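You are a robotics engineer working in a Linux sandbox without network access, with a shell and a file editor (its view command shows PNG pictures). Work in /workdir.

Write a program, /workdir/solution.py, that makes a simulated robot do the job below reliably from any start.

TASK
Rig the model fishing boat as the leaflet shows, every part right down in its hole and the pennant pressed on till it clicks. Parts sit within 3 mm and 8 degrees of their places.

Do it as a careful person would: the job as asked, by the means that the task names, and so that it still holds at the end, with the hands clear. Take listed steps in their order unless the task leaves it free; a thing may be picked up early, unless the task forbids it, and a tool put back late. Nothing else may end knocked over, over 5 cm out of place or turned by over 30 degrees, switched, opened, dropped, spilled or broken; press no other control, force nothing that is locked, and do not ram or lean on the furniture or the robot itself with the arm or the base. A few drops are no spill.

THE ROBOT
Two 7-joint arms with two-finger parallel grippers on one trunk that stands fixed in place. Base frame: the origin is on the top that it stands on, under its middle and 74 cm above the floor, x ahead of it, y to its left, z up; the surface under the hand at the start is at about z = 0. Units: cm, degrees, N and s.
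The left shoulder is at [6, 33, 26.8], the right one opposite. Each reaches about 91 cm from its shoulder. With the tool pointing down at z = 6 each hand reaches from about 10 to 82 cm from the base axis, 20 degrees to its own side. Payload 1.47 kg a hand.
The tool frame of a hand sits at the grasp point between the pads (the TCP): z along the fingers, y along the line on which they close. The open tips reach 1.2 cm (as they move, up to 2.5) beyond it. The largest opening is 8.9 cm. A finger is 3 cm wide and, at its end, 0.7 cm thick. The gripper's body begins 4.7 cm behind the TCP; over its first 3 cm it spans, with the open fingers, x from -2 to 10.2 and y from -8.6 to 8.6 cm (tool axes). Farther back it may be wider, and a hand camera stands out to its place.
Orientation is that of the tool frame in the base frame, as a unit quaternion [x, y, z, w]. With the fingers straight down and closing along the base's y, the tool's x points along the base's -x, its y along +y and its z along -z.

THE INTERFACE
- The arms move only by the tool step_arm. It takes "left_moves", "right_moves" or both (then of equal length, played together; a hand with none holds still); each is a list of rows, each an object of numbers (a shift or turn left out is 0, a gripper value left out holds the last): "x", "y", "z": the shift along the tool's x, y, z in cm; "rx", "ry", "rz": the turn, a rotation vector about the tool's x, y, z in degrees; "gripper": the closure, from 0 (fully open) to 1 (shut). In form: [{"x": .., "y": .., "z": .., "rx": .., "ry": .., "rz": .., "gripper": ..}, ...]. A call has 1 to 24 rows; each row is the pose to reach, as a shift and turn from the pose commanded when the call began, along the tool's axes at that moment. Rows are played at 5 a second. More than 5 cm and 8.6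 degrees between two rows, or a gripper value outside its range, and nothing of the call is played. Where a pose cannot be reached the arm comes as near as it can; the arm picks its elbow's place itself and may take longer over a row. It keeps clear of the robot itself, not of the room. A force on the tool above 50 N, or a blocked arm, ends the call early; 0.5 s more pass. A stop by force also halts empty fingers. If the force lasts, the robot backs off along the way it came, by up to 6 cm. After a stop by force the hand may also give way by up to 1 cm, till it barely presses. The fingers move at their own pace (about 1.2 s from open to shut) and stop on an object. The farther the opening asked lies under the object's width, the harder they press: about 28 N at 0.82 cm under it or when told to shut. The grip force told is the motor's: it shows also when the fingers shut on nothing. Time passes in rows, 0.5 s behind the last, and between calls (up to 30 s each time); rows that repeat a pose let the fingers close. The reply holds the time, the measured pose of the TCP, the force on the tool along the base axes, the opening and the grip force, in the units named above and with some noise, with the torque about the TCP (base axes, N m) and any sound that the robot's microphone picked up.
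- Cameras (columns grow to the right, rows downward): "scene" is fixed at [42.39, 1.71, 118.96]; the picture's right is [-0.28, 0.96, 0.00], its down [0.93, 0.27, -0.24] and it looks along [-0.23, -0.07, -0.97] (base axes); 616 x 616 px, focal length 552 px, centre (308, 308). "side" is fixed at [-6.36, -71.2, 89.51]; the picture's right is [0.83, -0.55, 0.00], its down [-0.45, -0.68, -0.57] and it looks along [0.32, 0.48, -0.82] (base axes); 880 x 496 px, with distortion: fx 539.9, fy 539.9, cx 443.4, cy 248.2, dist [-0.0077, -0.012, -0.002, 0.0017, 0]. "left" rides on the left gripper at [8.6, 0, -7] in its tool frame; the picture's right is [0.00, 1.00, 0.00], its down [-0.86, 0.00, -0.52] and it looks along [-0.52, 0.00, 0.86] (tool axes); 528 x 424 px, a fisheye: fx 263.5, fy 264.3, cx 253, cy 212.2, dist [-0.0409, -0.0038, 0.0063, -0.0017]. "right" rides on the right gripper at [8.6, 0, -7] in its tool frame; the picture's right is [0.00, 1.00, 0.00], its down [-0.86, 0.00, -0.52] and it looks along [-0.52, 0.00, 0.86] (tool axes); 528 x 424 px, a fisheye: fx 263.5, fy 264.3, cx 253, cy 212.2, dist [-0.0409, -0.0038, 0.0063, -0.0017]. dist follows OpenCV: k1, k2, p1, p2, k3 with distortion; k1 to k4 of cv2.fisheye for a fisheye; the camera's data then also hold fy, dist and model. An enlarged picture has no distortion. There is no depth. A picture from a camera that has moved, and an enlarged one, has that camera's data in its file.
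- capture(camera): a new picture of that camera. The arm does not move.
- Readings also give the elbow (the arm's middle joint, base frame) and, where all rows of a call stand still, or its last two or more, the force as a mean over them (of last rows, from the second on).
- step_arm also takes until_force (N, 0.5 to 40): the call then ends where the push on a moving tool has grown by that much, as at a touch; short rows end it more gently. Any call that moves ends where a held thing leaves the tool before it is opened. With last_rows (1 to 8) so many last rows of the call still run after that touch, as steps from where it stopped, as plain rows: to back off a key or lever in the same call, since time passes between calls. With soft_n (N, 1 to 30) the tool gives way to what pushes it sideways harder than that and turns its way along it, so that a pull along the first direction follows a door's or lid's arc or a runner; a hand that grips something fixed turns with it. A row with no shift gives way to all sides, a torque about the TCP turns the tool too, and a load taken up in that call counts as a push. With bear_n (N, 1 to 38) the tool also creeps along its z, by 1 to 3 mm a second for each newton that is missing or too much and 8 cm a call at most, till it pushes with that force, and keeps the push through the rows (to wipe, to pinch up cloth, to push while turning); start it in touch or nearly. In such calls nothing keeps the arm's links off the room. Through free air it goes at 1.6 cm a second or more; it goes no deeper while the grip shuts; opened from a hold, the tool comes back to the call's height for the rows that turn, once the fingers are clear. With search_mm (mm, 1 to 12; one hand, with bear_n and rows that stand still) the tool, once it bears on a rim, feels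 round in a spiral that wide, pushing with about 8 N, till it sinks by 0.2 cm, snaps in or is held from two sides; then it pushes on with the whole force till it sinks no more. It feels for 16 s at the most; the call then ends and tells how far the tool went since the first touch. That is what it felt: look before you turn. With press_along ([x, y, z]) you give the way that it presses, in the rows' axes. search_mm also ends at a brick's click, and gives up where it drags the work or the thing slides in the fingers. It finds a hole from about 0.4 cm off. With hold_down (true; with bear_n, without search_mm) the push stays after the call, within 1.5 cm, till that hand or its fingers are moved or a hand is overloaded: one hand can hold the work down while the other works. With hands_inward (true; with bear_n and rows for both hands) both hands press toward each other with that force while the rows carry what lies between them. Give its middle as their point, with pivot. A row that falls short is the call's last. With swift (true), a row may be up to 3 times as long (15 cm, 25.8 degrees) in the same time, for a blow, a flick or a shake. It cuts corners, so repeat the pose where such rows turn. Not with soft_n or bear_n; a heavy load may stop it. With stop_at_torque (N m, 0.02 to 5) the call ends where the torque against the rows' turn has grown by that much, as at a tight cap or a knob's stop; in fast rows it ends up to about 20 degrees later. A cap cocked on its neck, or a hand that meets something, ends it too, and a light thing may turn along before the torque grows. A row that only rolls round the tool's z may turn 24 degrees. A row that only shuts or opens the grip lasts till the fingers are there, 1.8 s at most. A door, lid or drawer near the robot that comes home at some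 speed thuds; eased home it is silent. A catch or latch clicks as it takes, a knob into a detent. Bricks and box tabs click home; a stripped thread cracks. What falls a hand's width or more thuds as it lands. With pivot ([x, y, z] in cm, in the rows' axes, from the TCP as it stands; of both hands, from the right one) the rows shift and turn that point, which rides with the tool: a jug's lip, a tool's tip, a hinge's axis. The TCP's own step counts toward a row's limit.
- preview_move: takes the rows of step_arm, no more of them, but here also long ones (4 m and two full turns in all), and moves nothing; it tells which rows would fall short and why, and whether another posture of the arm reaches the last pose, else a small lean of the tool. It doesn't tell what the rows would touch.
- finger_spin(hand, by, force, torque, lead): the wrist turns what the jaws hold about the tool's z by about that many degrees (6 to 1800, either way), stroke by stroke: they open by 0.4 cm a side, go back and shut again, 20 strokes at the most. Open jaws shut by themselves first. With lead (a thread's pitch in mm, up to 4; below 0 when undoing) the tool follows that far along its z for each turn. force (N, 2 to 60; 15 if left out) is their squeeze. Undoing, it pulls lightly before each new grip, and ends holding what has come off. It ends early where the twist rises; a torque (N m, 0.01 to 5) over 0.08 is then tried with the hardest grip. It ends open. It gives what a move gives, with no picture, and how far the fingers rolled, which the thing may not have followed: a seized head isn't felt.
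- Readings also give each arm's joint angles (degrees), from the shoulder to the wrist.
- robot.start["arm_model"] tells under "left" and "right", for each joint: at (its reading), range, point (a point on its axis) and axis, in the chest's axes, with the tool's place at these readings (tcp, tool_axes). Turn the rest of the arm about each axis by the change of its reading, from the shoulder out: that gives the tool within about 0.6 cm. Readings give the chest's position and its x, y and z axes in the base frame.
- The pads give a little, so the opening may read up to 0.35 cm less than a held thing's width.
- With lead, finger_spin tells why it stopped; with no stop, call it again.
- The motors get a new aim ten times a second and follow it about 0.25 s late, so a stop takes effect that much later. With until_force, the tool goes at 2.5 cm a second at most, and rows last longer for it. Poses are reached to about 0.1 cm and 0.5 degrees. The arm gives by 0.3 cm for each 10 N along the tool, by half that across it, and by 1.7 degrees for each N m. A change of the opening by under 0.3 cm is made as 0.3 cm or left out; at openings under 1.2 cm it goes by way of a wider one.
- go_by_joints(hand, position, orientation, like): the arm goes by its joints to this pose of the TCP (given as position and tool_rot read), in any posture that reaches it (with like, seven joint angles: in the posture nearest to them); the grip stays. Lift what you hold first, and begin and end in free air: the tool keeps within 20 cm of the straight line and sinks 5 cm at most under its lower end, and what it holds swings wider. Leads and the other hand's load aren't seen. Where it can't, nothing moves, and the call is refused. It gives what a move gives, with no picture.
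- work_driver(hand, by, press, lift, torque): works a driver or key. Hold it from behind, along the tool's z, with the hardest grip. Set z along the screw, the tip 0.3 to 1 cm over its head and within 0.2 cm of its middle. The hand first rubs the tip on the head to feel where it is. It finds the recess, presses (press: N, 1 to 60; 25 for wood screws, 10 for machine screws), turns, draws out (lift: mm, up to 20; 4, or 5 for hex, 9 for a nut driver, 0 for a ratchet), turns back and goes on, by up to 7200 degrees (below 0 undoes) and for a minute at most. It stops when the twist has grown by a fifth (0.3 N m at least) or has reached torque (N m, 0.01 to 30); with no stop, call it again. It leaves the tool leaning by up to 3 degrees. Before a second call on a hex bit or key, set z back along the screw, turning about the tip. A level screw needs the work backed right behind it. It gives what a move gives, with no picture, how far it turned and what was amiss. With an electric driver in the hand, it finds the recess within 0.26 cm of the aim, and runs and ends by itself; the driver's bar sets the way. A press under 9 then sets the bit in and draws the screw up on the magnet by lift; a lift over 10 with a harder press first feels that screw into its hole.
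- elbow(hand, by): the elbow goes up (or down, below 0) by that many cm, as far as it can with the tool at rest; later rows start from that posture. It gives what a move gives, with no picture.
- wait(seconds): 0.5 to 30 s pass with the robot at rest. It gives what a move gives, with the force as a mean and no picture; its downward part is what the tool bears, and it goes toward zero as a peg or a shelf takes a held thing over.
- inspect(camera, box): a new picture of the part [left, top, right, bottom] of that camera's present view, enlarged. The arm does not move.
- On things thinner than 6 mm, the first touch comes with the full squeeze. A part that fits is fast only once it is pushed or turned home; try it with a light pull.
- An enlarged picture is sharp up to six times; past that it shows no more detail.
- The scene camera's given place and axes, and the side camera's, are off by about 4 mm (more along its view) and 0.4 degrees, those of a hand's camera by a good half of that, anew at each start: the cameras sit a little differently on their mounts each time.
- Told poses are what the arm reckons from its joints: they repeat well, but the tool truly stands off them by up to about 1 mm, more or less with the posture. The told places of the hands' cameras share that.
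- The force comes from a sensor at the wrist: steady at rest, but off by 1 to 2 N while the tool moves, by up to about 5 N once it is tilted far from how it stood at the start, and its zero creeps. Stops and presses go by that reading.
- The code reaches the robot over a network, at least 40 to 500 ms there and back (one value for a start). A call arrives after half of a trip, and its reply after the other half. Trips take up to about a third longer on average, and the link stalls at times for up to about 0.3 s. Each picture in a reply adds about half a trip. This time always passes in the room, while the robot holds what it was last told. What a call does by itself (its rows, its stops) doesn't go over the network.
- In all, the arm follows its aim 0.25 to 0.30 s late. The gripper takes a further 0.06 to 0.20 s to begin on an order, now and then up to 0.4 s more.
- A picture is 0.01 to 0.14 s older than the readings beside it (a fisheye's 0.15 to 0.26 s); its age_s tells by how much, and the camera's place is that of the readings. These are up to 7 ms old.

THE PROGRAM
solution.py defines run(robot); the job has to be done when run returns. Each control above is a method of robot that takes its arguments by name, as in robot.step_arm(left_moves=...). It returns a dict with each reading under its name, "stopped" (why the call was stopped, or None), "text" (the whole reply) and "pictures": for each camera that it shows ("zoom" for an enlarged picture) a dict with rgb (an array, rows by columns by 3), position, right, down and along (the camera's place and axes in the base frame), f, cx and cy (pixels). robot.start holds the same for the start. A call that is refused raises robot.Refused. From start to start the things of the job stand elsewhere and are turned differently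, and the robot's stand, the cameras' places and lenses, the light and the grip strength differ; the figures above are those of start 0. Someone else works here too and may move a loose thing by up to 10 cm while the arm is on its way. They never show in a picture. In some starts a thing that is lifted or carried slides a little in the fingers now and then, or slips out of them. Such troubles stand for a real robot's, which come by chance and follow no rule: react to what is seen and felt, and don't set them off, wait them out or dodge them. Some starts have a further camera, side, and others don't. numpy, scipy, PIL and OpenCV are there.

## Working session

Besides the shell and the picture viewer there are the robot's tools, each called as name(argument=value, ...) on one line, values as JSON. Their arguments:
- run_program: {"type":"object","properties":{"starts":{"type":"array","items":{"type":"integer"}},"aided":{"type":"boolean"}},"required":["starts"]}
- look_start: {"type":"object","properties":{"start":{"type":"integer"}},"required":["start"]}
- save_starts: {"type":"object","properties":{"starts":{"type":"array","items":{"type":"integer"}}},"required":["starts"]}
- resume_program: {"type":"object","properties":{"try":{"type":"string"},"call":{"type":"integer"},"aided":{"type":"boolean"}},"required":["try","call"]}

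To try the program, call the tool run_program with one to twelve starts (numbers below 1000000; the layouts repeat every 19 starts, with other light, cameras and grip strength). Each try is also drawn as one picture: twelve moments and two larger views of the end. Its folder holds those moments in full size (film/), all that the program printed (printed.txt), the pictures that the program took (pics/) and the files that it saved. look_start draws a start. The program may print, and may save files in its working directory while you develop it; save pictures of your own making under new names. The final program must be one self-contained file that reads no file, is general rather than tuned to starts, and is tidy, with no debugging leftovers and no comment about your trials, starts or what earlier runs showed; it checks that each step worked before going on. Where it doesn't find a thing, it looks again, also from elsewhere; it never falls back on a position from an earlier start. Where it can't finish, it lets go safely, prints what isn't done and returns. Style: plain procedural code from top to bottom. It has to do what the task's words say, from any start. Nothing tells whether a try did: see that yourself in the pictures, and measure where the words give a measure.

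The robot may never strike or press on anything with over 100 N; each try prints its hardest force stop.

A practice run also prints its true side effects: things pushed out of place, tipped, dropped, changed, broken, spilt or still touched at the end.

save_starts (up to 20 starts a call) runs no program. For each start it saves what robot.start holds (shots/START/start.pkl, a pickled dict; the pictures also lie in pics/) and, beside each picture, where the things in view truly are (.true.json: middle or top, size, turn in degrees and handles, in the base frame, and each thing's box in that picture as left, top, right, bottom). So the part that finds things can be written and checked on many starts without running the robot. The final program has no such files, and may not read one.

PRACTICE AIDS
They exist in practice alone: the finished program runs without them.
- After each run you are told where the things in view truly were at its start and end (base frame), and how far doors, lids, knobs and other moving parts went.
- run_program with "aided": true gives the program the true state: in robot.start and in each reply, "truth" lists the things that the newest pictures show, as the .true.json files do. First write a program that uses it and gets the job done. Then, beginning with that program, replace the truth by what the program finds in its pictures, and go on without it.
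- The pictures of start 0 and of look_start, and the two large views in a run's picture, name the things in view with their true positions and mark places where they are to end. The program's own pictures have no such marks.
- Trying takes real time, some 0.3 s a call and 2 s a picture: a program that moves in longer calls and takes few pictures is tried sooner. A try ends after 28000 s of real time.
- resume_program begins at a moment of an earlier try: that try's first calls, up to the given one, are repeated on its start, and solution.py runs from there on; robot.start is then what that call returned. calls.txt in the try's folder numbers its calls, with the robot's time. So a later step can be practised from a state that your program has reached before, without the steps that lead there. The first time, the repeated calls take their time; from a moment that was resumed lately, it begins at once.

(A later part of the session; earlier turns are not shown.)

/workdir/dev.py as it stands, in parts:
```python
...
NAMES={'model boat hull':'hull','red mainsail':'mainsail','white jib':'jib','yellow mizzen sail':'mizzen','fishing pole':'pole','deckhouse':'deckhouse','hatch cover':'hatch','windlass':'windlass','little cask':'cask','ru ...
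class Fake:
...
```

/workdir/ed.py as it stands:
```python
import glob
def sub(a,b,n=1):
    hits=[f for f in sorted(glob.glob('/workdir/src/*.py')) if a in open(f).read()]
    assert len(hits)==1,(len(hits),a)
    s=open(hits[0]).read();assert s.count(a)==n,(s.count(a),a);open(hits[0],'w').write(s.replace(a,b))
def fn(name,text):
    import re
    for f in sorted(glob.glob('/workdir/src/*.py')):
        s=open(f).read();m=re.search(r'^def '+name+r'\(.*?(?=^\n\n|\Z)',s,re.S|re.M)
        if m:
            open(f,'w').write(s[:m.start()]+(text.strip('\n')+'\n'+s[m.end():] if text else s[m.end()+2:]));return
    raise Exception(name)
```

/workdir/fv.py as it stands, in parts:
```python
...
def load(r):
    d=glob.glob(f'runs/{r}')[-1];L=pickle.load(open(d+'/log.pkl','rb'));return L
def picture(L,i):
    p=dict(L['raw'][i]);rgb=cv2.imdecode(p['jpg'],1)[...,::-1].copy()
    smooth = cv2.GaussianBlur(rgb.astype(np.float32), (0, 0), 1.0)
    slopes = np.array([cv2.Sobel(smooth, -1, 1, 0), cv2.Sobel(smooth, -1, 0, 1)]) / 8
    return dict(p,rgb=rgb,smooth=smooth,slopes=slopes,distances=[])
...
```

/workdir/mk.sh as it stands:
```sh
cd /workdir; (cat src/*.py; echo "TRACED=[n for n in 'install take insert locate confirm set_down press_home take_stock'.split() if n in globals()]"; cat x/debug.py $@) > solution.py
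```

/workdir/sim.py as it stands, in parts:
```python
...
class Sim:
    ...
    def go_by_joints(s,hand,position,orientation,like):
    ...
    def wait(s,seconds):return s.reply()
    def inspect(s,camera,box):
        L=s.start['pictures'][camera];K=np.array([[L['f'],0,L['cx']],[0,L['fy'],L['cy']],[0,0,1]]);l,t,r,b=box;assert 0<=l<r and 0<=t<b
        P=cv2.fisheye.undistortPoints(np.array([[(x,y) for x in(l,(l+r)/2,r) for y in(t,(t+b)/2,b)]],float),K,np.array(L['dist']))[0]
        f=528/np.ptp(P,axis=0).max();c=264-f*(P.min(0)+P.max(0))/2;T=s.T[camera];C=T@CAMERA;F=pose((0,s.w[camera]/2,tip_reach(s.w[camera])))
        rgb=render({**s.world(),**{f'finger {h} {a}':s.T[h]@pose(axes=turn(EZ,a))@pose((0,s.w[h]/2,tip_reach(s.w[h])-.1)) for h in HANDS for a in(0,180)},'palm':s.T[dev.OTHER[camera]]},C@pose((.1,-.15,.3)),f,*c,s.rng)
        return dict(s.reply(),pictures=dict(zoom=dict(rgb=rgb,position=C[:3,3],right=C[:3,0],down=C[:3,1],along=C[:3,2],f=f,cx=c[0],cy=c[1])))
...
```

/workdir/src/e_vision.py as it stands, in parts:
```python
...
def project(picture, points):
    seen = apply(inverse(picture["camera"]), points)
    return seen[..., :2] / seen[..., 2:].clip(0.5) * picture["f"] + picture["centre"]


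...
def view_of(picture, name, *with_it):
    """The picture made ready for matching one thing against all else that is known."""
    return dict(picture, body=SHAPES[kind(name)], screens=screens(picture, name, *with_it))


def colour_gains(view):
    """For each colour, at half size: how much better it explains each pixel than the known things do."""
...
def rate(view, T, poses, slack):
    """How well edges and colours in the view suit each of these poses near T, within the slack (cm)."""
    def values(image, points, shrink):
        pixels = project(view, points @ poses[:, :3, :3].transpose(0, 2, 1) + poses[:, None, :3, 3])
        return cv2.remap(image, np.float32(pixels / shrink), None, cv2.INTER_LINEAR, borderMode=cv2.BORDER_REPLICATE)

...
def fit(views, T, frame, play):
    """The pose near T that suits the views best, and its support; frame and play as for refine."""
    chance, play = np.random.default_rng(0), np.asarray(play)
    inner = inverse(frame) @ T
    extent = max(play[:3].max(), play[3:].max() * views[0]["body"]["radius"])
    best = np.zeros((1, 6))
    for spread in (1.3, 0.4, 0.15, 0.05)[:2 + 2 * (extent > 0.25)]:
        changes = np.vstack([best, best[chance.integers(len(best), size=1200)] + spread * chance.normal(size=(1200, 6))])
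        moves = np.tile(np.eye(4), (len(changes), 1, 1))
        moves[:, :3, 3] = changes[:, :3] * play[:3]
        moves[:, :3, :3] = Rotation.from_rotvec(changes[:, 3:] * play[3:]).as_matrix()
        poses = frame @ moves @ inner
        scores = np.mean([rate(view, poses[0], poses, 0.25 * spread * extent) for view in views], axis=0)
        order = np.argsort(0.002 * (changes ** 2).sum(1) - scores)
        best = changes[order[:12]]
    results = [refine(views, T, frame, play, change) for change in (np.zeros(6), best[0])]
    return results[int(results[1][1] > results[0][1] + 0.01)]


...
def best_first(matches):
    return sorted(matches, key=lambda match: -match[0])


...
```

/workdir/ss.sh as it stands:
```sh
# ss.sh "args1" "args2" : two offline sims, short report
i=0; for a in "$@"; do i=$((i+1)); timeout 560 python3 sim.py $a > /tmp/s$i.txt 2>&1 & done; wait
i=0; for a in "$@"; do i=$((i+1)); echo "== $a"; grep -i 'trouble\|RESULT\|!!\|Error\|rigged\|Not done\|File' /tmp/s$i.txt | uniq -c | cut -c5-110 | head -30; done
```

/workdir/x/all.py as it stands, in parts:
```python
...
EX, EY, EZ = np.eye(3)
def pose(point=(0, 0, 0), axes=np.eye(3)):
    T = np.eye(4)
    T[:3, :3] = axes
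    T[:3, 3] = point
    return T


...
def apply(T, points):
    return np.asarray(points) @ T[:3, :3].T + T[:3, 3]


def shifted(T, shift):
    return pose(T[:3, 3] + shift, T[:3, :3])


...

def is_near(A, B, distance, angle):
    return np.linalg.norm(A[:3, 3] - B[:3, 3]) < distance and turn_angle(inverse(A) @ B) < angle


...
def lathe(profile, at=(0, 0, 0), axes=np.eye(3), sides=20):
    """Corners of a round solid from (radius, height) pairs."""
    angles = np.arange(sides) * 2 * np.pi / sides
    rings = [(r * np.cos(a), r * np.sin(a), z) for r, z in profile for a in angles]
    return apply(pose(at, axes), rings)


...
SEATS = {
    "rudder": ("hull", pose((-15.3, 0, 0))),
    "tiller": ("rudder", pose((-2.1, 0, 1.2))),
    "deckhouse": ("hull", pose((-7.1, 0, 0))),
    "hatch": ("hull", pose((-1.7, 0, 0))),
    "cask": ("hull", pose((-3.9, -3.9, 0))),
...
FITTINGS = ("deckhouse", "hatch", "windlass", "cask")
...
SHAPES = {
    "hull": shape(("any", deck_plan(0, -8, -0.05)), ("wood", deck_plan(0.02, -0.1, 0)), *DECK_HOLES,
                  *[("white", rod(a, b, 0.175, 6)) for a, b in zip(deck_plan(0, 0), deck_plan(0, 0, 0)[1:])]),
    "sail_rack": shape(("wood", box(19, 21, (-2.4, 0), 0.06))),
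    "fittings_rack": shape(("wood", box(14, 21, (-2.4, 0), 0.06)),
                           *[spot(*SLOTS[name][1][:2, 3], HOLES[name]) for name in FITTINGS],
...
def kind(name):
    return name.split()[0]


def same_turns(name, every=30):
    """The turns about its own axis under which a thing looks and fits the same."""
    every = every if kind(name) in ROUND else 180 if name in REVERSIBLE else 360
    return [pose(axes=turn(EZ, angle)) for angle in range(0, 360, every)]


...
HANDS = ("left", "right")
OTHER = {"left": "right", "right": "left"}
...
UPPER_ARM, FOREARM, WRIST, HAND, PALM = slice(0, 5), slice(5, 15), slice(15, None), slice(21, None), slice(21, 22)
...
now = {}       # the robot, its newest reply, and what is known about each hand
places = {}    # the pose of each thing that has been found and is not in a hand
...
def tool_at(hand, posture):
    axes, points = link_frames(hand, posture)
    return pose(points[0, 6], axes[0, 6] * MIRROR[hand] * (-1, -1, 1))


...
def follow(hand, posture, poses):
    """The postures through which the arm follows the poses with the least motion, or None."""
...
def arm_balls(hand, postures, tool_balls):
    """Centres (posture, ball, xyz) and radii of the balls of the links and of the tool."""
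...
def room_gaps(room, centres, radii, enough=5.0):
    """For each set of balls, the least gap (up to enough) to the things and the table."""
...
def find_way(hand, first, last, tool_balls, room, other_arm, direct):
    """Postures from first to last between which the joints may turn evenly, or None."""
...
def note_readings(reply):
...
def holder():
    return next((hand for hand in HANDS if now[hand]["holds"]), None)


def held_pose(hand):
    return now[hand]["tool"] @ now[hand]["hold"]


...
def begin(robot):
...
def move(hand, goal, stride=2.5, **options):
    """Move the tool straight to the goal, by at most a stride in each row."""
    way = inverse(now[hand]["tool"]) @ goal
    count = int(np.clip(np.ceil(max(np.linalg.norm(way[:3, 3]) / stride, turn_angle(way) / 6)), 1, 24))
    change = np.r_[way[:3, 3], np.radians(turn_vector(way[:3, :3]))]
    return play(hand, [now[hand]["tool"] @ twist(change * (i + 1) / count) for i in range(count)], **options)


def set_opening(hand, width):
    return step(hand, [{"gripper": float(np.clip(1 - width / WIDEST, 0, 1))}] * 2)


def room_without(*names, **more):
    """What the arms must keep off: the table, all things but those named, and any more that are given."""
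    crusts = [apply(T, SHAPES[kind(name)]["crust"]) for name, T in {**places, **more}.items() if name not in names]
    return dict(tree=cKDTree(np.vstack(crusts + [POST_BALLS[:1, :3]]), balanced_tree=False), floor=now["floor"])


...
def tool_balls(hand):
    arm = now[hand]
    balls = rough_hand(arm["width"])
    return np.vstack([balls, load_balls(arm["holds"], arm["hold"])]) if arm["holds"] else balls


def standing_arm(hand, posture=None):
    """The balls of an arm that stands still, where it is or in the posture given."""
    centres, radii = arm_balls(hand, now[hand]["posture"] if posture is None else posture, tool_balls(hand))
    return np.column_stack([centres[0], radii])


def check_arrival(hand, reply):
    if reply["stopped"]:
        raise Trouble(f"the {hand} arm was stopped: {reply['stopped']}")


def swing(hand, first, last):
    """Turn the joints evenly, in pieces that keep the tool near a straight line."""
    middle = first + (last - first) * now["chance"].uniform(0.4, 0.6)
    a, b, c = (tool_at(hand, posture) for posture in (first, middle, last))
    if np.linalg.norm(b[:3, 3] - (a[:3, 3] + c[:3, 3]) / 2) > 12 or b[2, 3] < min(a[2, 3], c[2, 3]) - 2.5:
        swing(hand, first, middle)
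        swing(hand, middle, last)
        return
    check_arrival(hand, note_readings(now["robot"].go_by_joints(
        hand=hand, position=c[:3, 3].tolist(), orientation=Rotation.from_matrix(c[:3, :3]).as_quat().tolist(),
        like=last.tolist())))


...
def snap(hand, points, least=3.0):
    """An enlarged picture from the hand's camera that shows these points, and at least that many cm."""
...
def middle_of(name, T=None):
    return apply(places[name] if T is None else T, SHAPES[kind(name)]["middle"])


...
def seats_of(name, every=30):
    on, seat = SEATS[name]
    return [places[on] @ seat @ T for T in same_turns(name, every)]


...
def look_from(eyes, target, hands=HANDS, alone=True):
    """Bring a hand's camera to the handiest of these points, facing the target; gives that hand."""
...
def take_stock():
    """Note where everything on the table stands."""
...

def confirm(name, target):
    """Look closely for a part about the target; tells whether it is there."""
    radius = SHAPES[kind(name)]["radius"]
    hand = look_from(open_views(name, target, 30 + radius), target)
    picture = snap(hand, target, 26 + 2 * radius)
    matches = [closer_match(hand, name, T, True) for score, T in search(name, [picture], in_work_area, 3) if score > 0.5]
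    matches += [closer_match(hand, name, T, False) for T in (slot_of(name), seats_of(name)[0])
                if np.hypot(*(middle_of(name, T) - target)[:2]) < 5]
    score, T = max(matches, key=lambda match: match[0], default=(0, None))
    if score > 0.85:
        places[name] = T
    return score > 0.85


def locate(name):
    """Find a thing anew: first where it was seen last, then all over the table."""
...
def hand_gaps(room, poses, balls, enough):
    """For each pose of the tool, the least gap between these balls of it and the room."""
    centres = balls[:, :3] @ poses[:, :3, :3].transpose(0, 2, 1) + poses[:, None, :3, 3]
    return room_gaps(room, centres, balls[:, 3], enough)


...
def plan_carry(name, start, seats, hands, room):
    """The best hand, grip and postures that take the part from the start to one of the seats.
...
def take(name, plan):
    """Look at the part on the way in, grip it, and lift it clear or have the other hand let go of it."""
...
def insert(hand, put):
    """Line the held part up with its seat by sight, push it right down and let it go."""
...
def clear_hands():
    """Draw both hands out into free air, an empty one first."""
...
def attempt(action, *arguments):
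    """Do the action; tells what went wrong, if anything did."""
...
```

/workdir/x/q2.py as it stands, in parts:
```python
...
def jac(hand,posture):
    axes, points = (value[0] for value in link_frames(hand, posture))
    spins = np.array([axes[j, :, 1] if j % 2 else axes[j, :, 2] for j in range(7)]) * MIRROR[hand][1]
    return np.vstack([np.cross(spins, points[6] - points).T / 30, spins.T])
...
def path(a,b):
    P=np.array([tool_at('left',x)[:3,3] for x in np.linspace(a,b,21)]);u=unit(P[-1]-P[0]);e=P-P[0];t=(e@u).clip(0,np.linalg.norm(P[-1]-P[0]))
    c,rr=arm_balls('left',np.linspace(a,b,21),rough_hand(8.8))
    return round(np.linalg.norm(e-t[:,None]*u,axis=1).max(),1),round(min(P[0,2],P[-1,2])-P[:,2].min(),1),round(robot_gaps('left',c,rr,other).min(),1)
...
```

```bash
cd /workdir && cat >> x/q2.py <<'EOF'
print('####')
np.set_printoptions(precision=0)
MID=np.array([0,1,0,89,0,41.5,0])
def ik(p,T,n=60):
    for it in range(n):
        A=tool_at('left',p);e=np.r_[(T[:3,3]-A[:3,3])/30,cv2.Rodrigues(T[:3,:3]@A[:3,:3].T)[0].ravel()]
        if e@e<1e-5 and it:break
        J=jac('left',p);G=J.T@np.linalg.inv(J@J.T+1e-3*np.eye(6));st=np.degrees(G@e)+.06*(np.eye(7)-G@J)@(MID-p);p=p+st/max(1,abs(st).max()/20)
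    return p,it
for i in np.argsort(-d)[:8]:
    T=tool_at('left',q[i]);a,n=ik(q0[i],T);print(r[i]-q[i],a-q[i],n,ik(MID,T)[0]-q[i],r[i])
print('others')
for i in range(14):
    T=tool_at('left',q[i]);a,n=ik(q0[i],T);print(r[i]-q[i],a-q[i],n)
EOF
python3 x/q2.py | sed -n '/^####/,$p'
```

```text
####
[-71.  35.  29.  -6.  19. -39.  25.] [-71.  35.  29.  -6.  19. -39.  25.] 5 [-136.   35.   80.   -9.   23.  -52.   36.] [  56.  -14.  -24.   96. -107.   13.   -1.]
[-88.  -4.  90.  -1. -13.   2.   9.] [  4. -25.  21.  -7. -61.  19.  32.] 7 [ 82. -41.  60. -70.  49. 296. 170.] [-177.   -0.  -11.   82.  -33.    6. -137.]
[-15.  20.  -2.  -2.  10. -19.   9.] [ 5. -8.  2.  1. -4.  8. -4.] 7 [-71.  40.  36.  -5.  21. -40.  17.] [  20.  -27.  -65.  106. -107.   30.  -13.]
[ -9.  -7.  11.  -7. -61.   5.  53.] [-17. -11.  29. -10. -80.  10.  60.] 7 [ 104.  -89.    1.   -2. -157.   51.   33.] [-133.   29.  -61.   51.  -55.   -2.  -57.]
[  5.  12. -18.   3.   3.  12.  11.] [  3.   9. -12.   3.   1.   8.   9.] 6 [ -6.  -1.  -2.  18. -82.  -4.  82.] [  60.  -26. -115.   84.   99.    2.  -88.]
[ -1.  -9.  12.   3. -38.  -4.  24.] [ 0. -1.  2.  1. -6. -1.  3.] 11 [ -44.  -23.   96.   -5. -124.   16.   62.] [ 62.  38. -75.  57.  -2.   5. -43.]
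[ 18.   1. -17.  -7. -21.  -1.  22.] [ 19. -19.   5.   7.  -1.  18. -23.] 6 [ 40. -44.  18.  12. -17.  44. -41.] [ -28.   -5.  -90.   65. -123.  -14.  -39.]
[-7.  3. -1. -1.  4. -2.  5.] [-64.  21.   2.  -8.  29. -23.  36.] 12 [-138.   28.   37.  -14.  407.  -41.   56.] [  88.  -38.  -31.   66. -153.   44. -137.]
others
[-2.  0.  3.  0. -1. -0.  1.] [-1.  0.  1.  0. -1. -0.  0.] 4
[ 2. -0. -3.  0. -0. -0. -0.] [ 15.  -1. -17.   0.   1.  -0.  -1.] 4
[-3. -0.  4.  0. -0. -1.  1.] [-52.   4.  62.   2.  -7.  -7.   8.] 5
[ 2. -0. -1.  0. -1. -0.  0.] [ 63.  -4. -11. -20.  14. 329. -60.] 14
[ 0. -1.  0.  1. -1. -0.  1.] [ -3.  -3.  -7.  10. -28.  -2.  35.] 5
[-1. -0.  0.  0.  1.  0.  0.] [-4.  0. -1. -0.  5.  2. -1.] 6
[-3.  0.  2. -0.  1.  1. -0.] [ 2. -0. -1.  0. -1. -1.  0.] 4
[ 1. -2.  2.  0. -3. -1.  0.] [-2.  8. -8. -0. 11.  8. -1.] 10
[-1. -2.  2.  0. -3. -1.  1.] [ -1. -10.   6.   2. -17.  -5.  10.] 5
[-6. -1.  7. -0. -3. -0.  1.] [-26. -15.  42.   4. -39. -12.  20.] 10
[  5.  12. -18.   3.   3.  12.  11.] [  3.   9. -12.   3.   1.   8.   9.] 6
[-4. -2.  5.  1. -3. -2.  1.] [-14. -22.  30.   3. -26. -18.  11.] 11
[-0.  0.  0.  0.  0.  0. -0.] [ -8. -17.  42.   3. -36. -14.   9.] 8
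[-0. -1.  3.  0. -3. -1.  1.] [ -1.  -7.  16.   1. -16.  -5.   4.] 10
```

```bash
cd /workdir
cat > /tmp/e.py <<'EOF'
import sys;sys.path.insert(0,'/workdir')
from ed import *
fn('swing','''
def is_safe_hop(hand, postures, room):
    """Whether one call keeps the tool near its line, and the elbow clear even if it takes the laziest posture."""
    a, b, c = tools = [tool_at(hand, posture) for posture in postures]
    if np.linalg.norm(b[:3, 3] - (a[:3, 3] + c[:3, 3]) / 2) > 12 or b[2, 3] < min(a[2, 3], c[2, 3]) - 2.5:
        return False
    lazy = follow(hand, postures[0], tools)
    centres, radii = arm_balls(hand, [*postures, postures[0] if lazy is None else lazy[-1]], np.empty((0, 4)))
    gap = room_gaps(room, centres[1:3, FOREARM.start:], radii[FOREARM.start:], 14).min()
    return gap == 14 or np.linalg.norm(centres[3] - centres[2], axis=1).max() < max(gap - 2, 1.5)


def swing(hand, first, last, room):
    """Turn the joints evenly from the first posture to the last, in safe hops."""
    middle, goal = first + (last - first) * now["chance"].uniform(0.4, 0.6), tool_at(hand, last)
    if is_safe_hop(hand, [first, middle, last], room):
        check_arrival(hand, note_readings(now["robot"].go_by_joints(
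            hand=hand, position=goal[:3, 3].tolist(), like=last.tolist(),
            orientation=Rotation.from_matrix(goal[:3, :3]).as_quat().tolist())))
    else:
        swing(hand, first, middle, room)
        swing(hand, middle, last, room)
''')
sub("swing(hand, first, last)\n            return","swing(hand, first, last, room)\n            return")
sub('''def confirm(name, target):''','''def views_around(name, target):
    """Pictures of a thing's surroundings at the target from each of four sides that a camera can get to."""
    radius, pictures = SHAPES[kind(name)]["radius"], []
    for eyes in target + (30 + radius) * lathe([(0.55, 0.84)], sides=12).reshape(4, 3, 3):
        with contextlib.suppress(OutOfReach):
            pictures.append(snap(look_from(eyes, target), target, 26 + 2 * radius))
    return pictures


def confirm(name, target):''')
EOF
python3 /tmp/e.py; cat > x/exp8.py <<'EOF'
def _run(robot):
    begin(robot); rng = np.random.default_rng(int(abs(robot.start["left_position"][0]) * 100)); OUT = []
    for hand in HANDS:
        tool = now[hand]["tool"]; move(hand, shifted(tool, max(0, 40 - tool[2, 3]) * EZ), 4)
    take_stock(); real_back = back_off
    def one(name):
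        global back_off
        clear_hands()
        if name in FITTINGS: now["lost"][name] = places[name]; locate(name)
        now["lost"].clear(); on = SEATS[name][0]
        if on != "hull": places[on] = seats_of(on)[0]
        try: plan = plan_carry(name, places[name], seats_of(name), HANDS, room_without(name))
        finally:
            if on != "hull": del places[on]
        if np.isinf(plan["cost"]): return
        hand = plan["hand"]; early = rng.random() < .25
        if early: back_off = lambda h: move(h, shifted(now[h]["tool"], rng.uniform(2, 8) * EZ), .5)
        try: take(name, plan)
        finally: back_off = real_back
        if not early:
            room = room_without(); way = find_way(hand, now[hand]["posture"], plan["put"]["up"], tool_balls(hand), room, standing_arm(OTHER[hand]), True)
            u = min(rng.uniform(0, 1.15), .9999) * (len(way) - 1); k = int(u); way = [*way[:k + 1], way[k] + (u - k) * (way[k + 1] - way[k])]
            for a, b in zip(way, way[1:]): swing(hand, a, b, room)
        T = held_pose(hand); now[hand].update(holds=None, hold=None); set_opening(hand, now[hand]["width"] + 2); robot.wait(seconds=1.5)
        move(hand, shifted(now[hand]["tool"], 10 * EZ)); set_opening(hand, 0)
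        target = middle_of(name, T) * (1, 1, 0) + 3 * EZ
        pictures = views_around(name, target)
        OUT.append(dict(name=name, lost=T, target=target, ids=[p["id"] for p in pictures], places=dict(places), truth=TRUTH[-4:]))
    TRUTH = []; real = robot._r.inspect
    class R2:
        def __getattr__(s, k):
            if k != "inspect": return getattr(robot, k)
            def f(**kw):
                r = robot.inspect(**kw); TRUTH.append(r.get("truth")); return r
            return f
    now["robot"] = R2()
    for name in SEATS:
        attempt(one, name)
        if holder(): h = holder(); now[h].update(holds=None, hold=None); set_opening(h, 8)
    pickle.dump(OUT, open("drops.pkl", "wb"))
EOF
sh mk.sh; sh ss.sh "3 only=cask,windlass" "8 only=mainsail,jib" ; grep -c go_b /tmp/s1.txt /tmp/s2.txt;  sh mk.sh x/exp8.py
```

```text
== 3 only=cask,windlass
  1 Not done: mizzen, mainsail, jib, pole 1, pole 2, pennant.
  1 RESULT 3 missing [] bumps 0 calls 91
== 8 only=mainsail,jib
  1 Not done: pole 1, pole 2, pennant.
  1 RESULT 8 missing [] bumps 0 calls 127
/tmp/s1.txt:28
/tmp/s2.txt:46
```

run_program(starts=[0,3,7,8,11,13,16,17], aided=true)

```text
start 0: the program ran to its end; ended at 630 s after 324 calls; force stops 0; side effects: none; picture: runs/032_start0/film.png
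truly, at the start (base frame, cm): model boat hull middle [22.3, -0.1, 4.0], turned 110.0 degrees; red mainsail middle [42.2, 29.9, 11.1], turned -112.0 degrees; white jib middle [37.3, 32.5, 8.8], turned -112.0 degrees; yellow mizzen sail middle [31.1, 31.7, 8.2], turned -112.0 degrees; fishing pole middle [29.4, 42.4, 9.8], turned -112.0 degrees; fishing pole middle [34.5, 40.3, 9.8], turned -112.0 degrees; deckhouse middle [40.3, -17.2, 1.9], turned -31.0 degrees; hatch cover middle [43.7, -27.9, 1.2], turned -31.0 degrees; windlass middle [28.1, -48.1, 1.6], turned 83.0 degrees; little cask middle [18.8, -48.9, 1.8], turned 31.0 degrees; rudder middle [25.5, 32.5, 5.1], turned -112.0 degrees; tiller middle [21.2, -26.4, 3.1], turned -112.0 degrees; blue pennant middle [18.6, -32.9, 3.4], turned -112.0 degrees; brown gift bottle middle [39.0, -54.5, 8.3], turned -76.0 degrees; brown gift bottle middle [30.5, -54.5, 8.3], turned -88.0 degrees; fittings rack middle [26.4, -32.2, 1.7], turned -112.0 degrees
truly, at the end (base frame, cm): model boat hull middle [22.3, -0.1, 4.0], turned 110.0 degrees; red mainsail middle [40.0, -7.3, 0.5], turned -17.0 degrees; white jib middle [37.4, 12.7, 0.5], turned -152.0 degrees; yellow mizzen sail middle [43.2, -26.4, 1.3], turned 48.0 degrees; fishing pole middle [28.0, 24.5, 0.4], turned 77.0 degrees; fishing pole middle [26.8, 20.2, 1.7], turned 24.0 degrees; deckhouse middle [25.9, -6.0, 9.9], turned 68.0 degrees; hatch cover middle [25.8, 2.2, 9.2], turned -132.0 degrees; windlass middle [38.8, 18.0, 0.7], turned -57.0 degrees; little cask middle [25.2, -40.4, 1.8], turned -57.0 degrees; rudder middle [37.8, -24.2, 0.5], turned -119.0 degrees; tiller middle [19.7, -17.2, 0.6], turned -95.0 degrees; blue pennant middle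 [25.8, -27.8, 2.8], turned -121.0 degrees; fittings rack middle [26.4, -32.2, 1.7], turned -112.0 degrees; brown gift bottle middle [30.5, -54.5, 8.3], turned -88.0 degrees; brown gift bottle middle [22.0, -54.5, 8.3], turned -100.0 degrees

start 3: the program ran to its end; ended at 634 s after 315 calls; force stops 0; side effects: none; picture: runs/032_start3/film.png
truly, at the start (base frame, cm): model boat hull middle [16.4, 2.5, 4.0], turned -74.0 degrees; red mainsail middle [47.1, 36.6, 11.1], turned -89.0 degrees; white jib middle [41.6, 37.1, 8.8], turned -89.0 degrees; yellow mizzen sail middle [36.1, 34.0, 8.2], turned -89.0 degrees; fishing pole middle [30.5, 43.1, 9.8], turned -89.0 degrees; fishing pole middle [36.0, 43.2, 9.8], turned -89.0 degrees; deckhouse middle [43.1, 2.1, 1.9], turned 58.0 degrees; hatch cover middle [34.0, -9.1, 1.2], turned -126.0 degrees; windlass middle [18.2, -26.1, 1.6], turned 168.0 degrees; little cask middle [31.3, -22.7, 1.8], turned 124.0 degrees; rudder middle [30.7, 32.6, 5.1], turned -89.0 degrees; tiller middle [26.6, -30.7, 3.1], turned -88.0 degrees; blue pennant middle [26.7, -37.7, 3.4], turned -88.0 degrees; leaflet middle [58.9, 3.9, 13.3], turned -95.0 degrees; fittings rack middle [33.6, -34.0, 1.7], turned -88.0 degrees; brown gift bottle middle [39.0, -49.5, 8.3], turned -76.0 degrees
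truly, at the end (base frame, cm): model boat hull middle [16.4, 2.5, 4.0], turned -74.0 degrees; red mainsail middle [26.3, 26.4, 2.0], turned -136.0 degrees; white jib middle [22.6, 3.1, 0.3], turned -116.0 degrees; yellow mizzen sail middle [13.4, 19.8, 0.4], turned 17.0 degrees; fishing pole middle [38.3, 42.0, 2.8], turned 151.0 degrees; fishing pole middle [37.4, 53.1, 1.1], turned 152.0 degrees; deckhouse middle [38.5, 10.3, 1.9], turned 75.0 degrees; hatch cover middle [32.9, -8.4, 1.2], turned -125.0 degrees; windlass middle [15.4, -20.9, 0.7], turned -143.0 degrees; little cask middle [0.6, 6.7, 0.9], turned -103.0 degrees; rudder middle [30.6, 32.0, 5.5], turned -89.0 degrees; tiller middle [38.9, -5.4, 0.6], turned 39.0 degrees; blue pennant middle [26.4, -37.6, 3.4], turned -79.0 degrees; brown gift bottle middle [30.5, -49.5, 8.3], turned -88.0 degrees; brown gift bottle middle [22.0, -49.5, 8.3], turned -100.0 degrees; brown gift bottle middle [39.0, -49.5, 8.3], turned -76.0 degrees

start 7: the program ran to its end; ended at 658 s after 289 calls; force stops 0; side effects: none; picture: runs/032_start7/film.png
truly, at the start (base frame, cm): model boat hull middle [23.9, 11.1, 4.0], turned -147.0 degrees; red mainsail middle [33.6, 40.8, 11.1], turned -122.0 degrees; white jib middle [29.3, 44.3, 8.8], turned -122.0 degrees; yellow mizzen sail middle [23.0, 44.7, 8.2], turned -122.0 degrees; fishing pole middle [23.3, 55.4, 9.8], turned -122.0 degrees; fishing pole middle [28.0, 52.5, 9.8], turned -122.0 degrees; deckhouse middle [32.7, -11.3, 1.9], turned -26.0 degrees; hatch cover middle [47.9, -20.7, 1.2], turned 84.0 degrees; windlass middle [25.1, -12.8, 1.6], turned 49.0 degrees; little cask middle [18.2, -14.9, 1.8], turned -29.0 degrees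; rudder middle [17.7, 46.5, 5.1], turned -122.0 degrees; tiller middle [23.2, -23.5, 3.1], turned -82.0 degrees; blue pennant middle [24.2, -30.5, 3.4], turned -82.0 degrees; leaflet middle [59.4, 14.8, 13.3], turned -75.0 degrees; fittings rack middle [30.6, -26.0, 1.7], turned -82.0 degrees; brown gift bottle middle [39.0, -39.5, 8.3], turned -76.0 degrees
truly, at the end (base frame, cm): model boat hull middle [23.9, 11.1, 4.0], turned -147.0 degrees; red mainsail middle [39.7, 40.9, 1.8], turned 141.0 degrees; white jib middle [29.3, 44.3, 8.8], turned -122.0 degrees; yellow mizzen sail middle [21.5, 23.7, 0.4], turned -74.0 degrees; fishing pole middle [14.0, 12.6, 0.4], turned 112.0 degrees; fishing pole middle [27.9, 52.5, 9.8], turned -137.0 degrees; deckhouse middle [40.5, -11.3, 1.9], turned -27.0 degrees; hatch cover middle [41.3, 0.6, 1.2], turned -93.0 degrees; windlass middle [25.1, -12.7, 1.6], turned 49.0 degrees; little cask middle [18.8, -12.1, 1.0], turned 33.0 degrees; rudder middle [19.0, 55.1, 2.3], turned -104.0 degrees; tiller middle [46.3, 14.5, 0.6], turned -24.0 degrees; blue pennant middle [23.7, 9.7, 9.0], turned -143.0 degrees; leaflet middle [59.4, 14.8, 13.3], turned -75.0 degrees; bottle carrier middle [26.0, -67.0, 11.2], turned -90.0 degrees; fittings rack middle [30.6, -26.1, 1.7], turned -83.0 degrees

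start 8: the program ran to its end; ended at 595 s after 308 calls; force stops 0; side effects: none; picture: runs/032_start8/film.png
truly, at the start (base frame, cm): model boat hull middle [18.3, 13.9, 4.0], turned 2.0 degrees; red mainsail middle [41.7, 50.2, 11.1], turned -77.0 degrees; white jib middle [36.2, 49.6, 8.8], turned -77.0 degrees; yellow mizzen sail middle [31.6, 45.3, 8.2], turned -77.0 degrees; fishing pole middle [24.1, 53.0, 9.8], turned -77.0 degrees; fishing pole middle [29.4, 54.3, 9.8], turned -77.0 degrees; deckhouse middle [18.0, -14.8, 1.9], turned -54.0 degrees; hatch cover middle [50.8, -5.1, 1.2], turned -126.0 degrees; windlass middle [43.0, 8.3, 1.6], turned -14.0 degrees; little cask middle [46.9, 10.9, 1.8], turned -4.0 degrees; rudder middle [26.5, 42.8, 5.1], turned -77.0 degrees; tiller middle [28.4, -12.9, 3.1], turned -86.0 degrees; blue pennant middle [28.8, -19.8, 3.4], turned -86.0 degrees; leaflet middle [61.2, 21.9, 13.3], turned -92.0 degrees; fittings rack middle [35.6, -15.9, 1.7], turned -86.0 degrees; brown gift bottle middle [39.0, -29.5, 8.3], turned -76.0 degrees
truly, at the end (base frame, cm): model boat hull middle [18.3, 13.9, 4.0], turned 2.0 degrees; red mainsail middle [36.8, 34.4, 2.3], turned -165.0 degrees; white jib middle [45.4, 20.8, 0.3], turned 67.0 degrees; yellow mizzen sail middle [35.2, 36.7, 1.5], turned 68.0 degrees; fishing pole middle [33.8, 56.0, 2.8], turned -24.0 degrees; fishing pole middle [21.6, 17.8, 15.4], turned -148.0 degrees; deckhouse middle [13.8, -13.5, 1.7], turned -23.0 degrees; hatch cover middle [56.6, -7.0, 1.2], turned -126.0 degrees; windlass middle [49.6, -5.9, 0.7], turned 161.0 degrees; little cask middle [20.4, 13.9, 9.8], turned -13.0 degrees; rudder middle [24.0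, 20.9, 0.5], turned -82.0 degrees; tiller middle [17.3, 12.4, 8.3], turned -65.0 degrees; blue pennant middle [29.3, 0.1, 0.4], turned -16.0 degrees; fittings rack middle [35.6, -15.9, 1.7], turned -86.0 degrees; brown gift bottle middle [30.5, -29.5, 8.3], turned -88.0 degrees; brown gift bottle middle [39.0, -29.5, 8.3], turned -76.0 degrees

start 11: the program ran to its end; ended at 731 s after 335 calls; force stops 0; side effects: none; picture: runs/032_start11/film.png
truly, at the start (base frame, cm): model boat hull middle [35.4, 3.7, 4.0], turned -61.0 degrees; red mainsail middle [37.0, 46.1, 11.1], turned -74.0 degrees; white jib middle [31.5, 45.1, 8.8], turned -74.0 degrees; yellow mizzen sail middle [27.1, 40.7, 8.2], turned -74.0 degrees; fishing pole middle [19.2, 48.1, 9.8], turned -74.0 degrees; fishing pole middle [24.5, 49.6, 9.8], turned -74.0 degrees; deckhouse middle [23.7, -32.5, 1.9], turned 11.0 degrees; hatch cover middle [16.5, -5.4, 1.2], turned 56.0 degrees; windlass middle [18.1, -25.7, 1.6], turned 2.0 degrees; little cask middle [51.0, -23.0, 1.8], turned -108.0 degrees; rudder middle [22.2, 37.9, 5.1], turned -74.0 degrees; tiller middle [27.1, -19.8, 3.1], turned -93.0 degrees; blue pennant middle [26.8, -26.7, 3.4], turned -93.0 degrees; brown gift bottle middle [39.0, -39.5, 8.3], turned -76.0 degrees; brown gift bottle middle [30.5, -39.5, 8.3], turned -88.0 degrees; fittings rack middle [34.0, -23.5, 1.7], turned -93.0 degrees
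truly, at the end (base frame, cm): model boat hull middle [35.4, 3.7, 4.0], turned -61.0 degrees; red mainsail middle [20.8, 4.2, 0.5], turned -88.0 degrees; white jib middle [38.0, 11.0, 4.9], turned -93.0 degrees; yellow mizzen sail middle [27.9, 35.8, 2.7], turned -24.0 degrees; fishing pole middle [43.6, 10.8, 4.9], turned -139.0 degrees; fishing pole middle [54.9, 13.4, 0.4], turned 5.0 degrees; deckhouse middle [36.6, -10.4, 1.9], turned -27.0 degrees; hatch cover middle [24.8, -4.6, 1.2], turned -65.0 degrees; windlass middle [26.0, -24.7, 4.0], turned -13.0 degrees; little cask middle [29.1, 1.5, 0.9], turned -19.0 degrees; rudder middle [18.7, 35.5, 1.6], turned 42.0 degrees; tiller middle [33.3, -6.9, 0.7], turned 78.0 degrees; blue pennant middle [26.8, -26.5, 3.4], turned -91.0 degrees; brown gift bottle middle [30.5, -39.5, 8.3], turned -88.0 degrees; brown gift bottle middle [22.0, -39.5, 8.3], turned -100.0 degrees; brown gift bottle middle [39.0, -39.5, 8.3], turned -76.0 degrees

start 13: the program ran to its end; ended at 571 s after 303 calls; force stops 0; side effects: none; picture: runs/032_start13/film.png
truly, at the start (base frame, cm): model boat hull middle [22.8, 21.1, 4.0], turned -179.0 degrees; red mainsail middle [31.3, 61.9, 11.1], turned -52.0 degrees; white jib middle [26.6, 59.0, 8.8], turned -52.0 degrees; yellow mizzen sail middle [24.2, 53.2, 8.2], turned -52.0 degrees; fishing pole middle [14.1, 57.1, 9.8], turned -52.0 degrees; fishing pole middle [18.4, 60.5, 9.8], turned -52.0 degrees; deckhouse middle [46.0, 16.3, 1.9], turned -91.0 degrees; hatch cover middle [18.0, -10.6, 1.2], turned -170.0 degrees; windlass middle [39.9, 10.3, 1.6], turned -143.0 degrees; little cask middle [28.9, 6.7, 1.8], turned 22.0 degrees;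 rudder middle [20.6, 48.8, 5.1], turned -52.0 degrees; tiller middle [28.4, -2.0, 3.1], turned -92.0 degrees; blue pennant middle [28.2, -9.0, 3.4], turned -92.0 degrees; brown gift bottle middle [39.0, -19.5, 8.3], turned -76.0 degrees; fittings rack middle [35.3, -5.8, 1.7], turned -92.0 degrees; brown gift bottle middle [30.5, -19.5, 8.3], turned -88.0 degrees
truly, at the end (base frame, cm): model boat hull middle [22.8, 21.1, 4.0], turned -179.0 degrees; red mainsail middle [39.7, 31.5, 2.0], turned 38.0 degrees; white jib middle [26.6, 59.0, 8.8], turned -52.0 degrees; yellow mizzen sail middle [22.3, 58.1, 3.5], turned 30.0 degrees; fishing pole middle [20.8, 32.2, 4.9], turned 170.0 degrees; fishing pole middle [16.4, 61.7, 10.8], turned -39.0 degrees; deckhouse middle [43.6, 36.9, 1.9], turned 57.0 degrees; hatch cover middle [20.0, -8.8, 1.2], turned -31.0 degrees; windlass middle [43.4, 5.8, 1.6], turned -141.0 degrees; little cask middle [33.3, 14.6, 0.9], turned 0.0 degrees; rudder middle [23.9, 42.6, 2.0], turned 21.0 degrees; tiller middle [32.5, 11.7, 0.7], turned -69.0 degrees; blue pennant middle [22.9, 18.3, 9.0], turned -144.0 degrees; fittings rack middle [35.2, -5.8, 1.7], turned -92.0 degrees; brown gift bottle middle [22.0, -19.5, 8.3], turned -100.0 degrees; brown gift bottle middle [30.5, -19.5, 8.3], turned -88.0 degrees

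start 16: the program ran to its end; ended at 618 s after 316 calls; force stops 0; side effects: none; picture: runs/032_start16/film.png
truly, at the start (base frame, cm): model boat hull middle [30.7, 5.6, 4.0], turned 85.0 degrees; red mainsail middle [42.2, 38.1, 11.1], turned -120.0 degrees; white jib middle [37.7, 41.4, 8.8], turned -120.0 degrees; yellow mizzen sail middle [31.4, 41.6, 8.2], turned -120.0 degrees; fishing pole middle [31.4, 52.4, 9.8], turned -120.0 degrees; fishing pole middle [36.1, 49.6, 9.8], turned -120.0 degrees; deckhouse middle [15.4, -22.1, 1.9], turned 11.0 degrees; hatch cover middle [46.7, -33.9, 1.2], turned 101.0 degrees; windlass middle [41.1, 11.0, 1.6], turned 103.0 degrees; little cask middle [45.2, -14.4, 1.8], turned -138.0 degrees; rudder middle [26.1, 43.2, 5.1], turned -120.0 degrees; tiller middle [24.1, -20.9, 3.1], turned -86.0 degrees; blue pennant middle [24.6, -27.8, 3.4], turned -86.0 degrees; fittings rack middle [31.3, -23.9, 1.7], turned -86.0 degrees; brown gift bottle middle [30.5, -39.5, 8.3], turned -88.0 degrees; brown gift bottle middle [39.0, -39.5, 8.3], turned -76.0 degrees
truly, at the end (base frame, cm): model boat hull middle [30.7, 5.6, 4.0], turned 85.0 degrees; red mainsail middle [42.6, 12.5, 1.3], turned -155.0 degrees; white jib middle [40.9, 38.6, 8.8], turned -125.0 degrees; yellow mizzen sail middle [46.5, 1.1, 2.6], turned 6.0 degrees; fishing pole middle [35.4, 50.0, 9.8], turned -124.0 degrees; fishing pole middle [25.3, 23.5, 0.4], turned 95.0 degrees; deckhouse middle [14.4, -16.1, 1.9], turned 8.0 degrees; hatch cover middle [48.7, 0.5, 1.2], turned -151.0 degrees; windlass middle [39.8, 14.1, 0.7], turned 121.0 degrees; little cask middle [45.1, -16.5, 0.9], turned -132.0 degrees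; rudder middle [19.5, 32.5, 2.0], turned -123.0 degrees; tiller middle [28.4, -14.2, 3.0], turned -149.0 degrees; blue pennant middle [30.0, -18.9, 2.8], turned -34.0 degrees; fittings rack middle [31.4, -23.9, 1.7], turned -86.0 degrees; brown gift bottle middle [39.0, -39.5, 8.3], turned -76.0 degrees; brown gift bottle middle [30.5, -39.5, 8.3], turned -88.0 degrees

start 17: the program ran to its end; ended at 689 s after 342 calls; force stops 0; side effects: none; picture: runs/032_start17/film.png
truly, at the start (base frame, cm): model boat hull middle [18.2, 13.6, 4.0], turned 172.0 degrees; red mainsail middle [44.5, 41.8, 11.1], turned -107.0 degrees; white jib middle [39.4, 44.1, 8.8], turned -107.0 degrees; yellow mizzen sail middle [33.2, 42.8, 8.2], turned -107.0 degrees; fishing pole middle [30.7, 53.2, 9.8], turned -107.0 degrees; fishing pole middle [35.9, 51.6, 9.8], turned -107.0 degrees; deckhouse middle [19.1, -21.9, 1.9], turned 81.0 degrees; hatch cover middle [16.6, -1.2, 1.2], turned 70.0 degrees; windlass middle [14.8, -13.4, 1.6], turned 34.0 degrees; little cask middle [35.3, -22.4, 1.8], turned 150.0 degrees; rudder middle [27.6, 43.2, 5.1], turned -107.0 degrees; tiller middle [30.5, -3.9, 3.1], turned -88.0 degrees; blue pennant middle [30.7, -10.8, 3.4], turned -88.0 degrees; leaflet middle [62.4, 14.9, 13.3], turned -89.0 degrees; fittings rack middle [37.6, -7.0, 1.7], turned -88.0 degrees; brown gift bottle middle [39.0, -29.5, 8.3], turned -76.0 degrees
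truly, at the end (base frame, cm): model boat hull middle [18.2, 13.6, 4.0], turned 172.0 degrees; red mainsail middle [33.7, 17.7, 5.2], turned 67.0 degrees; white jib middle [10.5, 21.3, 0.3], turned -116.0 degrees; yellow mizzen sail middle [42.7, 12.8, 1.6], turned -100.0 degrees; fishing pole middle [30.7, 53.2, 9.8], turned -122.0 degrees; fishing pole middle [19.5, 31.2, 0.4], turned 107.0 degrees; deckhouse middle [40.3, 8.2, 1.9], turned 125.0 degrees; hatch cover middle [18.6, -1.1, 1.7], turned 98.0 degrees; windlass middle [16.7, 3.5, 0.7], turned 36.0 degrees; little cask middle [39.1, -17.1, 0.9], turned -128.0 degrees; rudder middle [28.7, 46.9, 4.0], turned 73.0 degrees; tiller middle [31.0, -3.8, 3.1], turned -103.0 degrees; blue pennant middle [7.7, 14.6, 9.0], turned -24.0 degrees; fittings rack middle [37.6, -7.0, 1.7], turned -88.0 degrees; short divider middle [35.4, -82.5, 3.6], turned -90.0 degrees; leaflet middle [62.4, 14.9, 13.3], turned -89.0 degrees
```

```bash
cd /workdir && cat > /tmp/e.py <<'EOF'
import sys;sys.path.insert(0,'/workdir')
from ed import *
sub('''def is_near(A, B''','''def twists(changes):
    poses = np.tile(np.eye(4), (len(changes), 1, 1))
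    poses[:, :3, 3], poses[:, :3, :3] = changes[:, :3], Rotation.from_rotvec(changes[:, 3:]).as_matrix()
    return poses


def apply_each(poses, points):
    return points @ poses[:, :3, :3].transpose(0, 2, 1) + poses[:, None, :3, 3]


def is_near(A, B''')
sub('''        moves = np.tile(np.eye(4), (len(changes), 1, 1))
        moves[:, :3, 3] = changes[:, :3] * play[:3]
        moves[:, :3, :3] = Rotation.from_rotvec(changes[:, 3:] * play[3:]).as_matrix()
        poses = frame @ moves @ inner
''','''        poses = frame @ twists(changes * play) @ inner
''')
sub("project(view, points @ poses[:, :3, :3].transpose(0, 2, 1) + poses[:, None, :3, 3])","project(view, apply_each(poses, points))")
sub('''    centres = balls[:, :3] @ poses[:, :3, :3].transpose(0, 2, 1) + poses[:, None, :3, 3]
    return room_gaps(room, centres, balls[:, 3], enough)''','''    return room_gaps(room, apply_each(poses, balls[:, :3]), balls[:, 3], enough)''')
s=open('src/e_vision.py').read().rstrip('\n')+'''


def colour_cloud(views, colour, cells):
    """How well the views agree that each of these points in space has that colour, unexplained."""
    cloud = 0
    for view in views:
        gain = cv2.GaussianBlur(np.float32(colour_gains(view)[colour].clip(0)), (0, 0), 1)
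        cloud = cloud + cv2.remap(gain, np.float32(project(view, cells) / 2), None, cv2.INTER_LINEAR) / len(views)
    return cloud ** 2


def search_space(name, pictures, target):
    """Matches (score, pose) of a thing that may lean in any way about the target, the best first."""
    views, body = [view_of(picture, name) for picture in pictures], SHAPES[kind(name)]
    chance, pitch = np.random.default_rng(0), (13 + body["radius"]) / 60
    corner, size = target * (1, 1, 0) - (60 * pitch, 60 * pitch, 0), np.array([120, 120, 60])
    cells = corner + pitch * np.indices(size).reshape(3, size[0], -1).transpose(1, 2, 0)
    dots, colours = body["dots"][:200], body["colours"][body["dot_owner"][:200]]
    clouds = {colour: colour_cloud(views, colour, cells).reshape(size) for colour in np.unique(colours)}
    poses = twists(np.hstack([np.zeros((20000, 3)), Rotation.random(20000, chance).as_rotvec()]))
    for some, (colour, cloud) in zip(np.array_split(poses, len(clouds)), clouds.items()):
        odds = np.float64(cloud.ravel()) ** 3 + 1e-12
        anchors = chance.choice(dots[colours == colour], len(some))
        some[:, :3, 3] = (chance.choice(cells.reshape(-1, 3), len(some), p=odds / odds.sum())
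                          - np.einsum("nij,nj->ni", some[:, :3, :3], anchors))
    for blur, count in ((2, 80), (2, 80), (1, 60), (1, 60), (0.5, 40), (0.5, 40), (0.3, 40)):
        scores = 0
        for colour, cloud in clouds.items():
            at = np.moveaxis(apply_each(poses, dots[colours == colour]) - corner, -1, 0) / pitch
            values = ndimage.map_coordinates(ndimage.gaussian_filter(cloud, blur), at, order=1)
            scores = scores + values.mean(1) * np.mean(colours == colour) ** 0.5
        rivals = scores.reshape(-1, 100)
        winners = np.arange(0, len(poses), 100) + rivals.argmax(1)
        best = poses[winners[np.argsort(-scores[winners])[:count]]]
        changes = chance.normal(size=(100 * count, 6)) * blur * pitch * np.repeat((0.7, 1.5 / body["radius"]), 3)
        changes[::100] = 0
        poses = np.repeat(best, 100, axis=0) @ pose(body["middle"]) @ twists(changes) @ pose(-body["middle"])
    starts = []
    for T in best:
        if len(starts) < 10 and not any(is_near(T @ twin, known, 1, 12) for twin in same_turns(name, 12)
                                        for known in starts):
            starts.append(T)
    play = np.repeat((0.25, 0.8 / body["radius"]), 3)
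    ends = [fit(views, T, pose(apply(T, body["middle"])), play)[0] for T in starts]
    return best_first((np.mean([rate(view, T, T[None], 0.05)[0] for view in views]), T) for T in ends)


'''
open('src/e_vision.py','w').write(s)
EOF
python3 /tmp/e.py; cat > x/td.py <<'EOF'
# offline finder test on the recorded drops: td.py "starts" [parts]
import sys;sys.path.insert(0,'/workdir')
from fv import *
cv2.setNumThreads(1)
def true_of(d):
    c=[t for r in d['truth'] for t in (r or []) if NAMES.get(t['name'])==kind(d['name'])]
    return list({tuple(np.round(t['centre'])):t for t in c}.values())
def case(L,d,extra={}):
    begin(Fake(0));places.update(d['places']);places.update(extra);now['floor']=0
    return [picture(L,i) for i in d['ids']]
def err(d,T):
    ts=true_of(d);tilt=np.degrees(np.arccos(np.clip(T[2,2],-1,1)))
    return min([(round(float(np.linalg.norm(middle_of(d['name'],T)-t['centre'])),1),round(abs(tilt-t['tilt'])),t['centre'][2],t['tilt']) for t in ts],default=(99,99,0,0))
if __name__=='__main__':
  for s in eval(sys.argv[1]):
    L=load(f'032_start{s}');D=pickle.load(open(f'runs/032_start{s}/drops.pkl','rb'));found={};R={}
    for d in D:
        n=d['name'];t=time.time();P=case(L,d,found)
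        m=search_space(n,P,d['target']);sc,T=m[0];e=err(d,T);ok=e[0]<.55 and e[1]<9
        V=[view_of(p,n) for p in P];R[n]=(m,ok)
        if ok:found[n]=T
        if not ok or sc<.8:print(s,n,len(P),'ok' if ok else 'BAD',round(sc,2),np.array([rate(v,T,T[None],.05)[0] for v in V]).round(1),e,[i for i,(_,A) in enumerate(m) if err(d,A)[0]<.55 and err(d,A)[1]<9][:1],f'{time.time()-t:.0f}s',flush=True)
    pickle.dump(R,open(f'x/found{s}.pkl','wb'));print(s,len(found),'of',len(D))
EOF
(python3 x/td.py "[0,3]" > v/o1.txt 2>&1 & python3 x/td.py "[11,13]" > v/o2.txt 2>&1; wait; cat v/o1.txt v/o2.txt)
```

```text
0 tiller 4 BAD 0.84 [0.6 0.9 1.  0.9] (0.2, 174, 0.6, 177) [] 10s
0 cask 4 ok 0.66 [0.9 0.8 0.7 0.2] (0.2, 5, 1.8, 134) [0] 7s
0 windlass 4 BAD 0.3 [0.1 0.7 0.3 0.1] (37.7, 63, 0.7, 94) [] 10s
0 pole 1 4 BAD 0.24 [0.3 0.  0.4 0.3] (26.4, 3, 0.4, 91) [] 9s
0 pole 2 4 BAD 0.25 [0.2 0.2 0.3 0.3] (8.5, 20, 0.4, 91) [] 9s
0 pennant 4 BAD 0.95 [0.9 0.9 1.  1. ] (0.1, 28, 2.8, 90) [] 6s
0 7 of 12
3 rudder 4 BAD 0.24 [0.2 0.1 0.4 0.3] (20.1, 96, 5.6, 9) [] 10s
3 cask 4 BAD 0.04 [-0.1 -0.2  0.1  0.4] (7.1, 35, 0.9, 83) [] 11s
3 pole 1 4 BAD 0.27 [0.3 0.2 0.2 0.4] (31.5, 83, 2.8, 91) [] 8s
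3 pole 2 4 BAD 0.64 [0.7 0.6 0.7 0.7] (2.1, 1, 1.1, 105) [] 11s
3 pennant 4 ok 0.74 [0.8 0.5 0.9 0.7] (0.2, 2, 3.4, 16) [0] 8s
3 6 of 10
11 rudder 4 BAD 0.31 [0.4 0.3 0.2 0.3] (1.7, 7, 1.6, 102) [] 10s
11 tiller 4 BAD 0.9 [0.9 0.9 0.9 0.9] (0.3, 172, 0.7, 0) [] 11s
11 hatch 4 BAD 0.79 [0.6 0.7 0.8 1. ] (99, 99, 0, 0) [] 11s
11 cask 4 BAD 0.22 [0.2 0.3 0.2 0.1] (99, 99, 0, 0) [] 5s
11 windlass 4 BAD 0.87 [0.9 0.8 0.8 1. ] (99, 99, 0, 0) [] 5s
11 mizzen 4 BAD 1.01 [1.  1.  1.1 1. ] (99, 99, 0, 0) [] 12s
11 jib 4 BAD 0.11 [-0.   0.1  0.6 -0.3] (36.1, 26, 5.0, 68) [] 8s
11 pole 2 4 ok 0.74 [0.8 0.8 0.7 0.6] (0.3, 1, 0.4, 91) [0] 6s
11 pennant 4 ok 0.68 [0.8 0.7 0.6 0.7] (0.2, 5, 3.4, 18) [0] 6s
11 5 of 12
13 tiller 4 BAD 0.43 [0.5 0.2 0.5 0.5] (0.4, 103, 0.7, 0) [] 9s
13 deckhouse 4 BAD 0.12 [-0.1 -0.4  0.4  0.6] (4.7, 45, 1.9, 85) [] 9s
13 hatch 4 BAD 0.88 [0.8 0.9 1.  0.9] (0.5, 9, 1.2, 180) [] 9s
13 cask 4 BAD 0.39 [0.4 0.3 0.5 0.3] (0.7, 16, 0.9, 83) [] 7s
13 mainsail 4 BAD 0.41 [0.4 0.8 0.2 0.3] (2.1, 57, 2.0, 99) [] 11s
13 jib 4 BAD 0.37 [ 0.5 -0.3  0.7  0.5] (18.6, 161, 8.8, 0) [] 11s
13 pole 1 4 BAD 0.11 [-0.   0.2  0.1  0.2] (24.8, 76, 4.9, 59) [] 9s
13 pole 2 4 BAD 0.41 [0.3 0.2 0.2 0.9] (2.1, 14, 10.8, 16) [] 10s
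13 4 of 12
```

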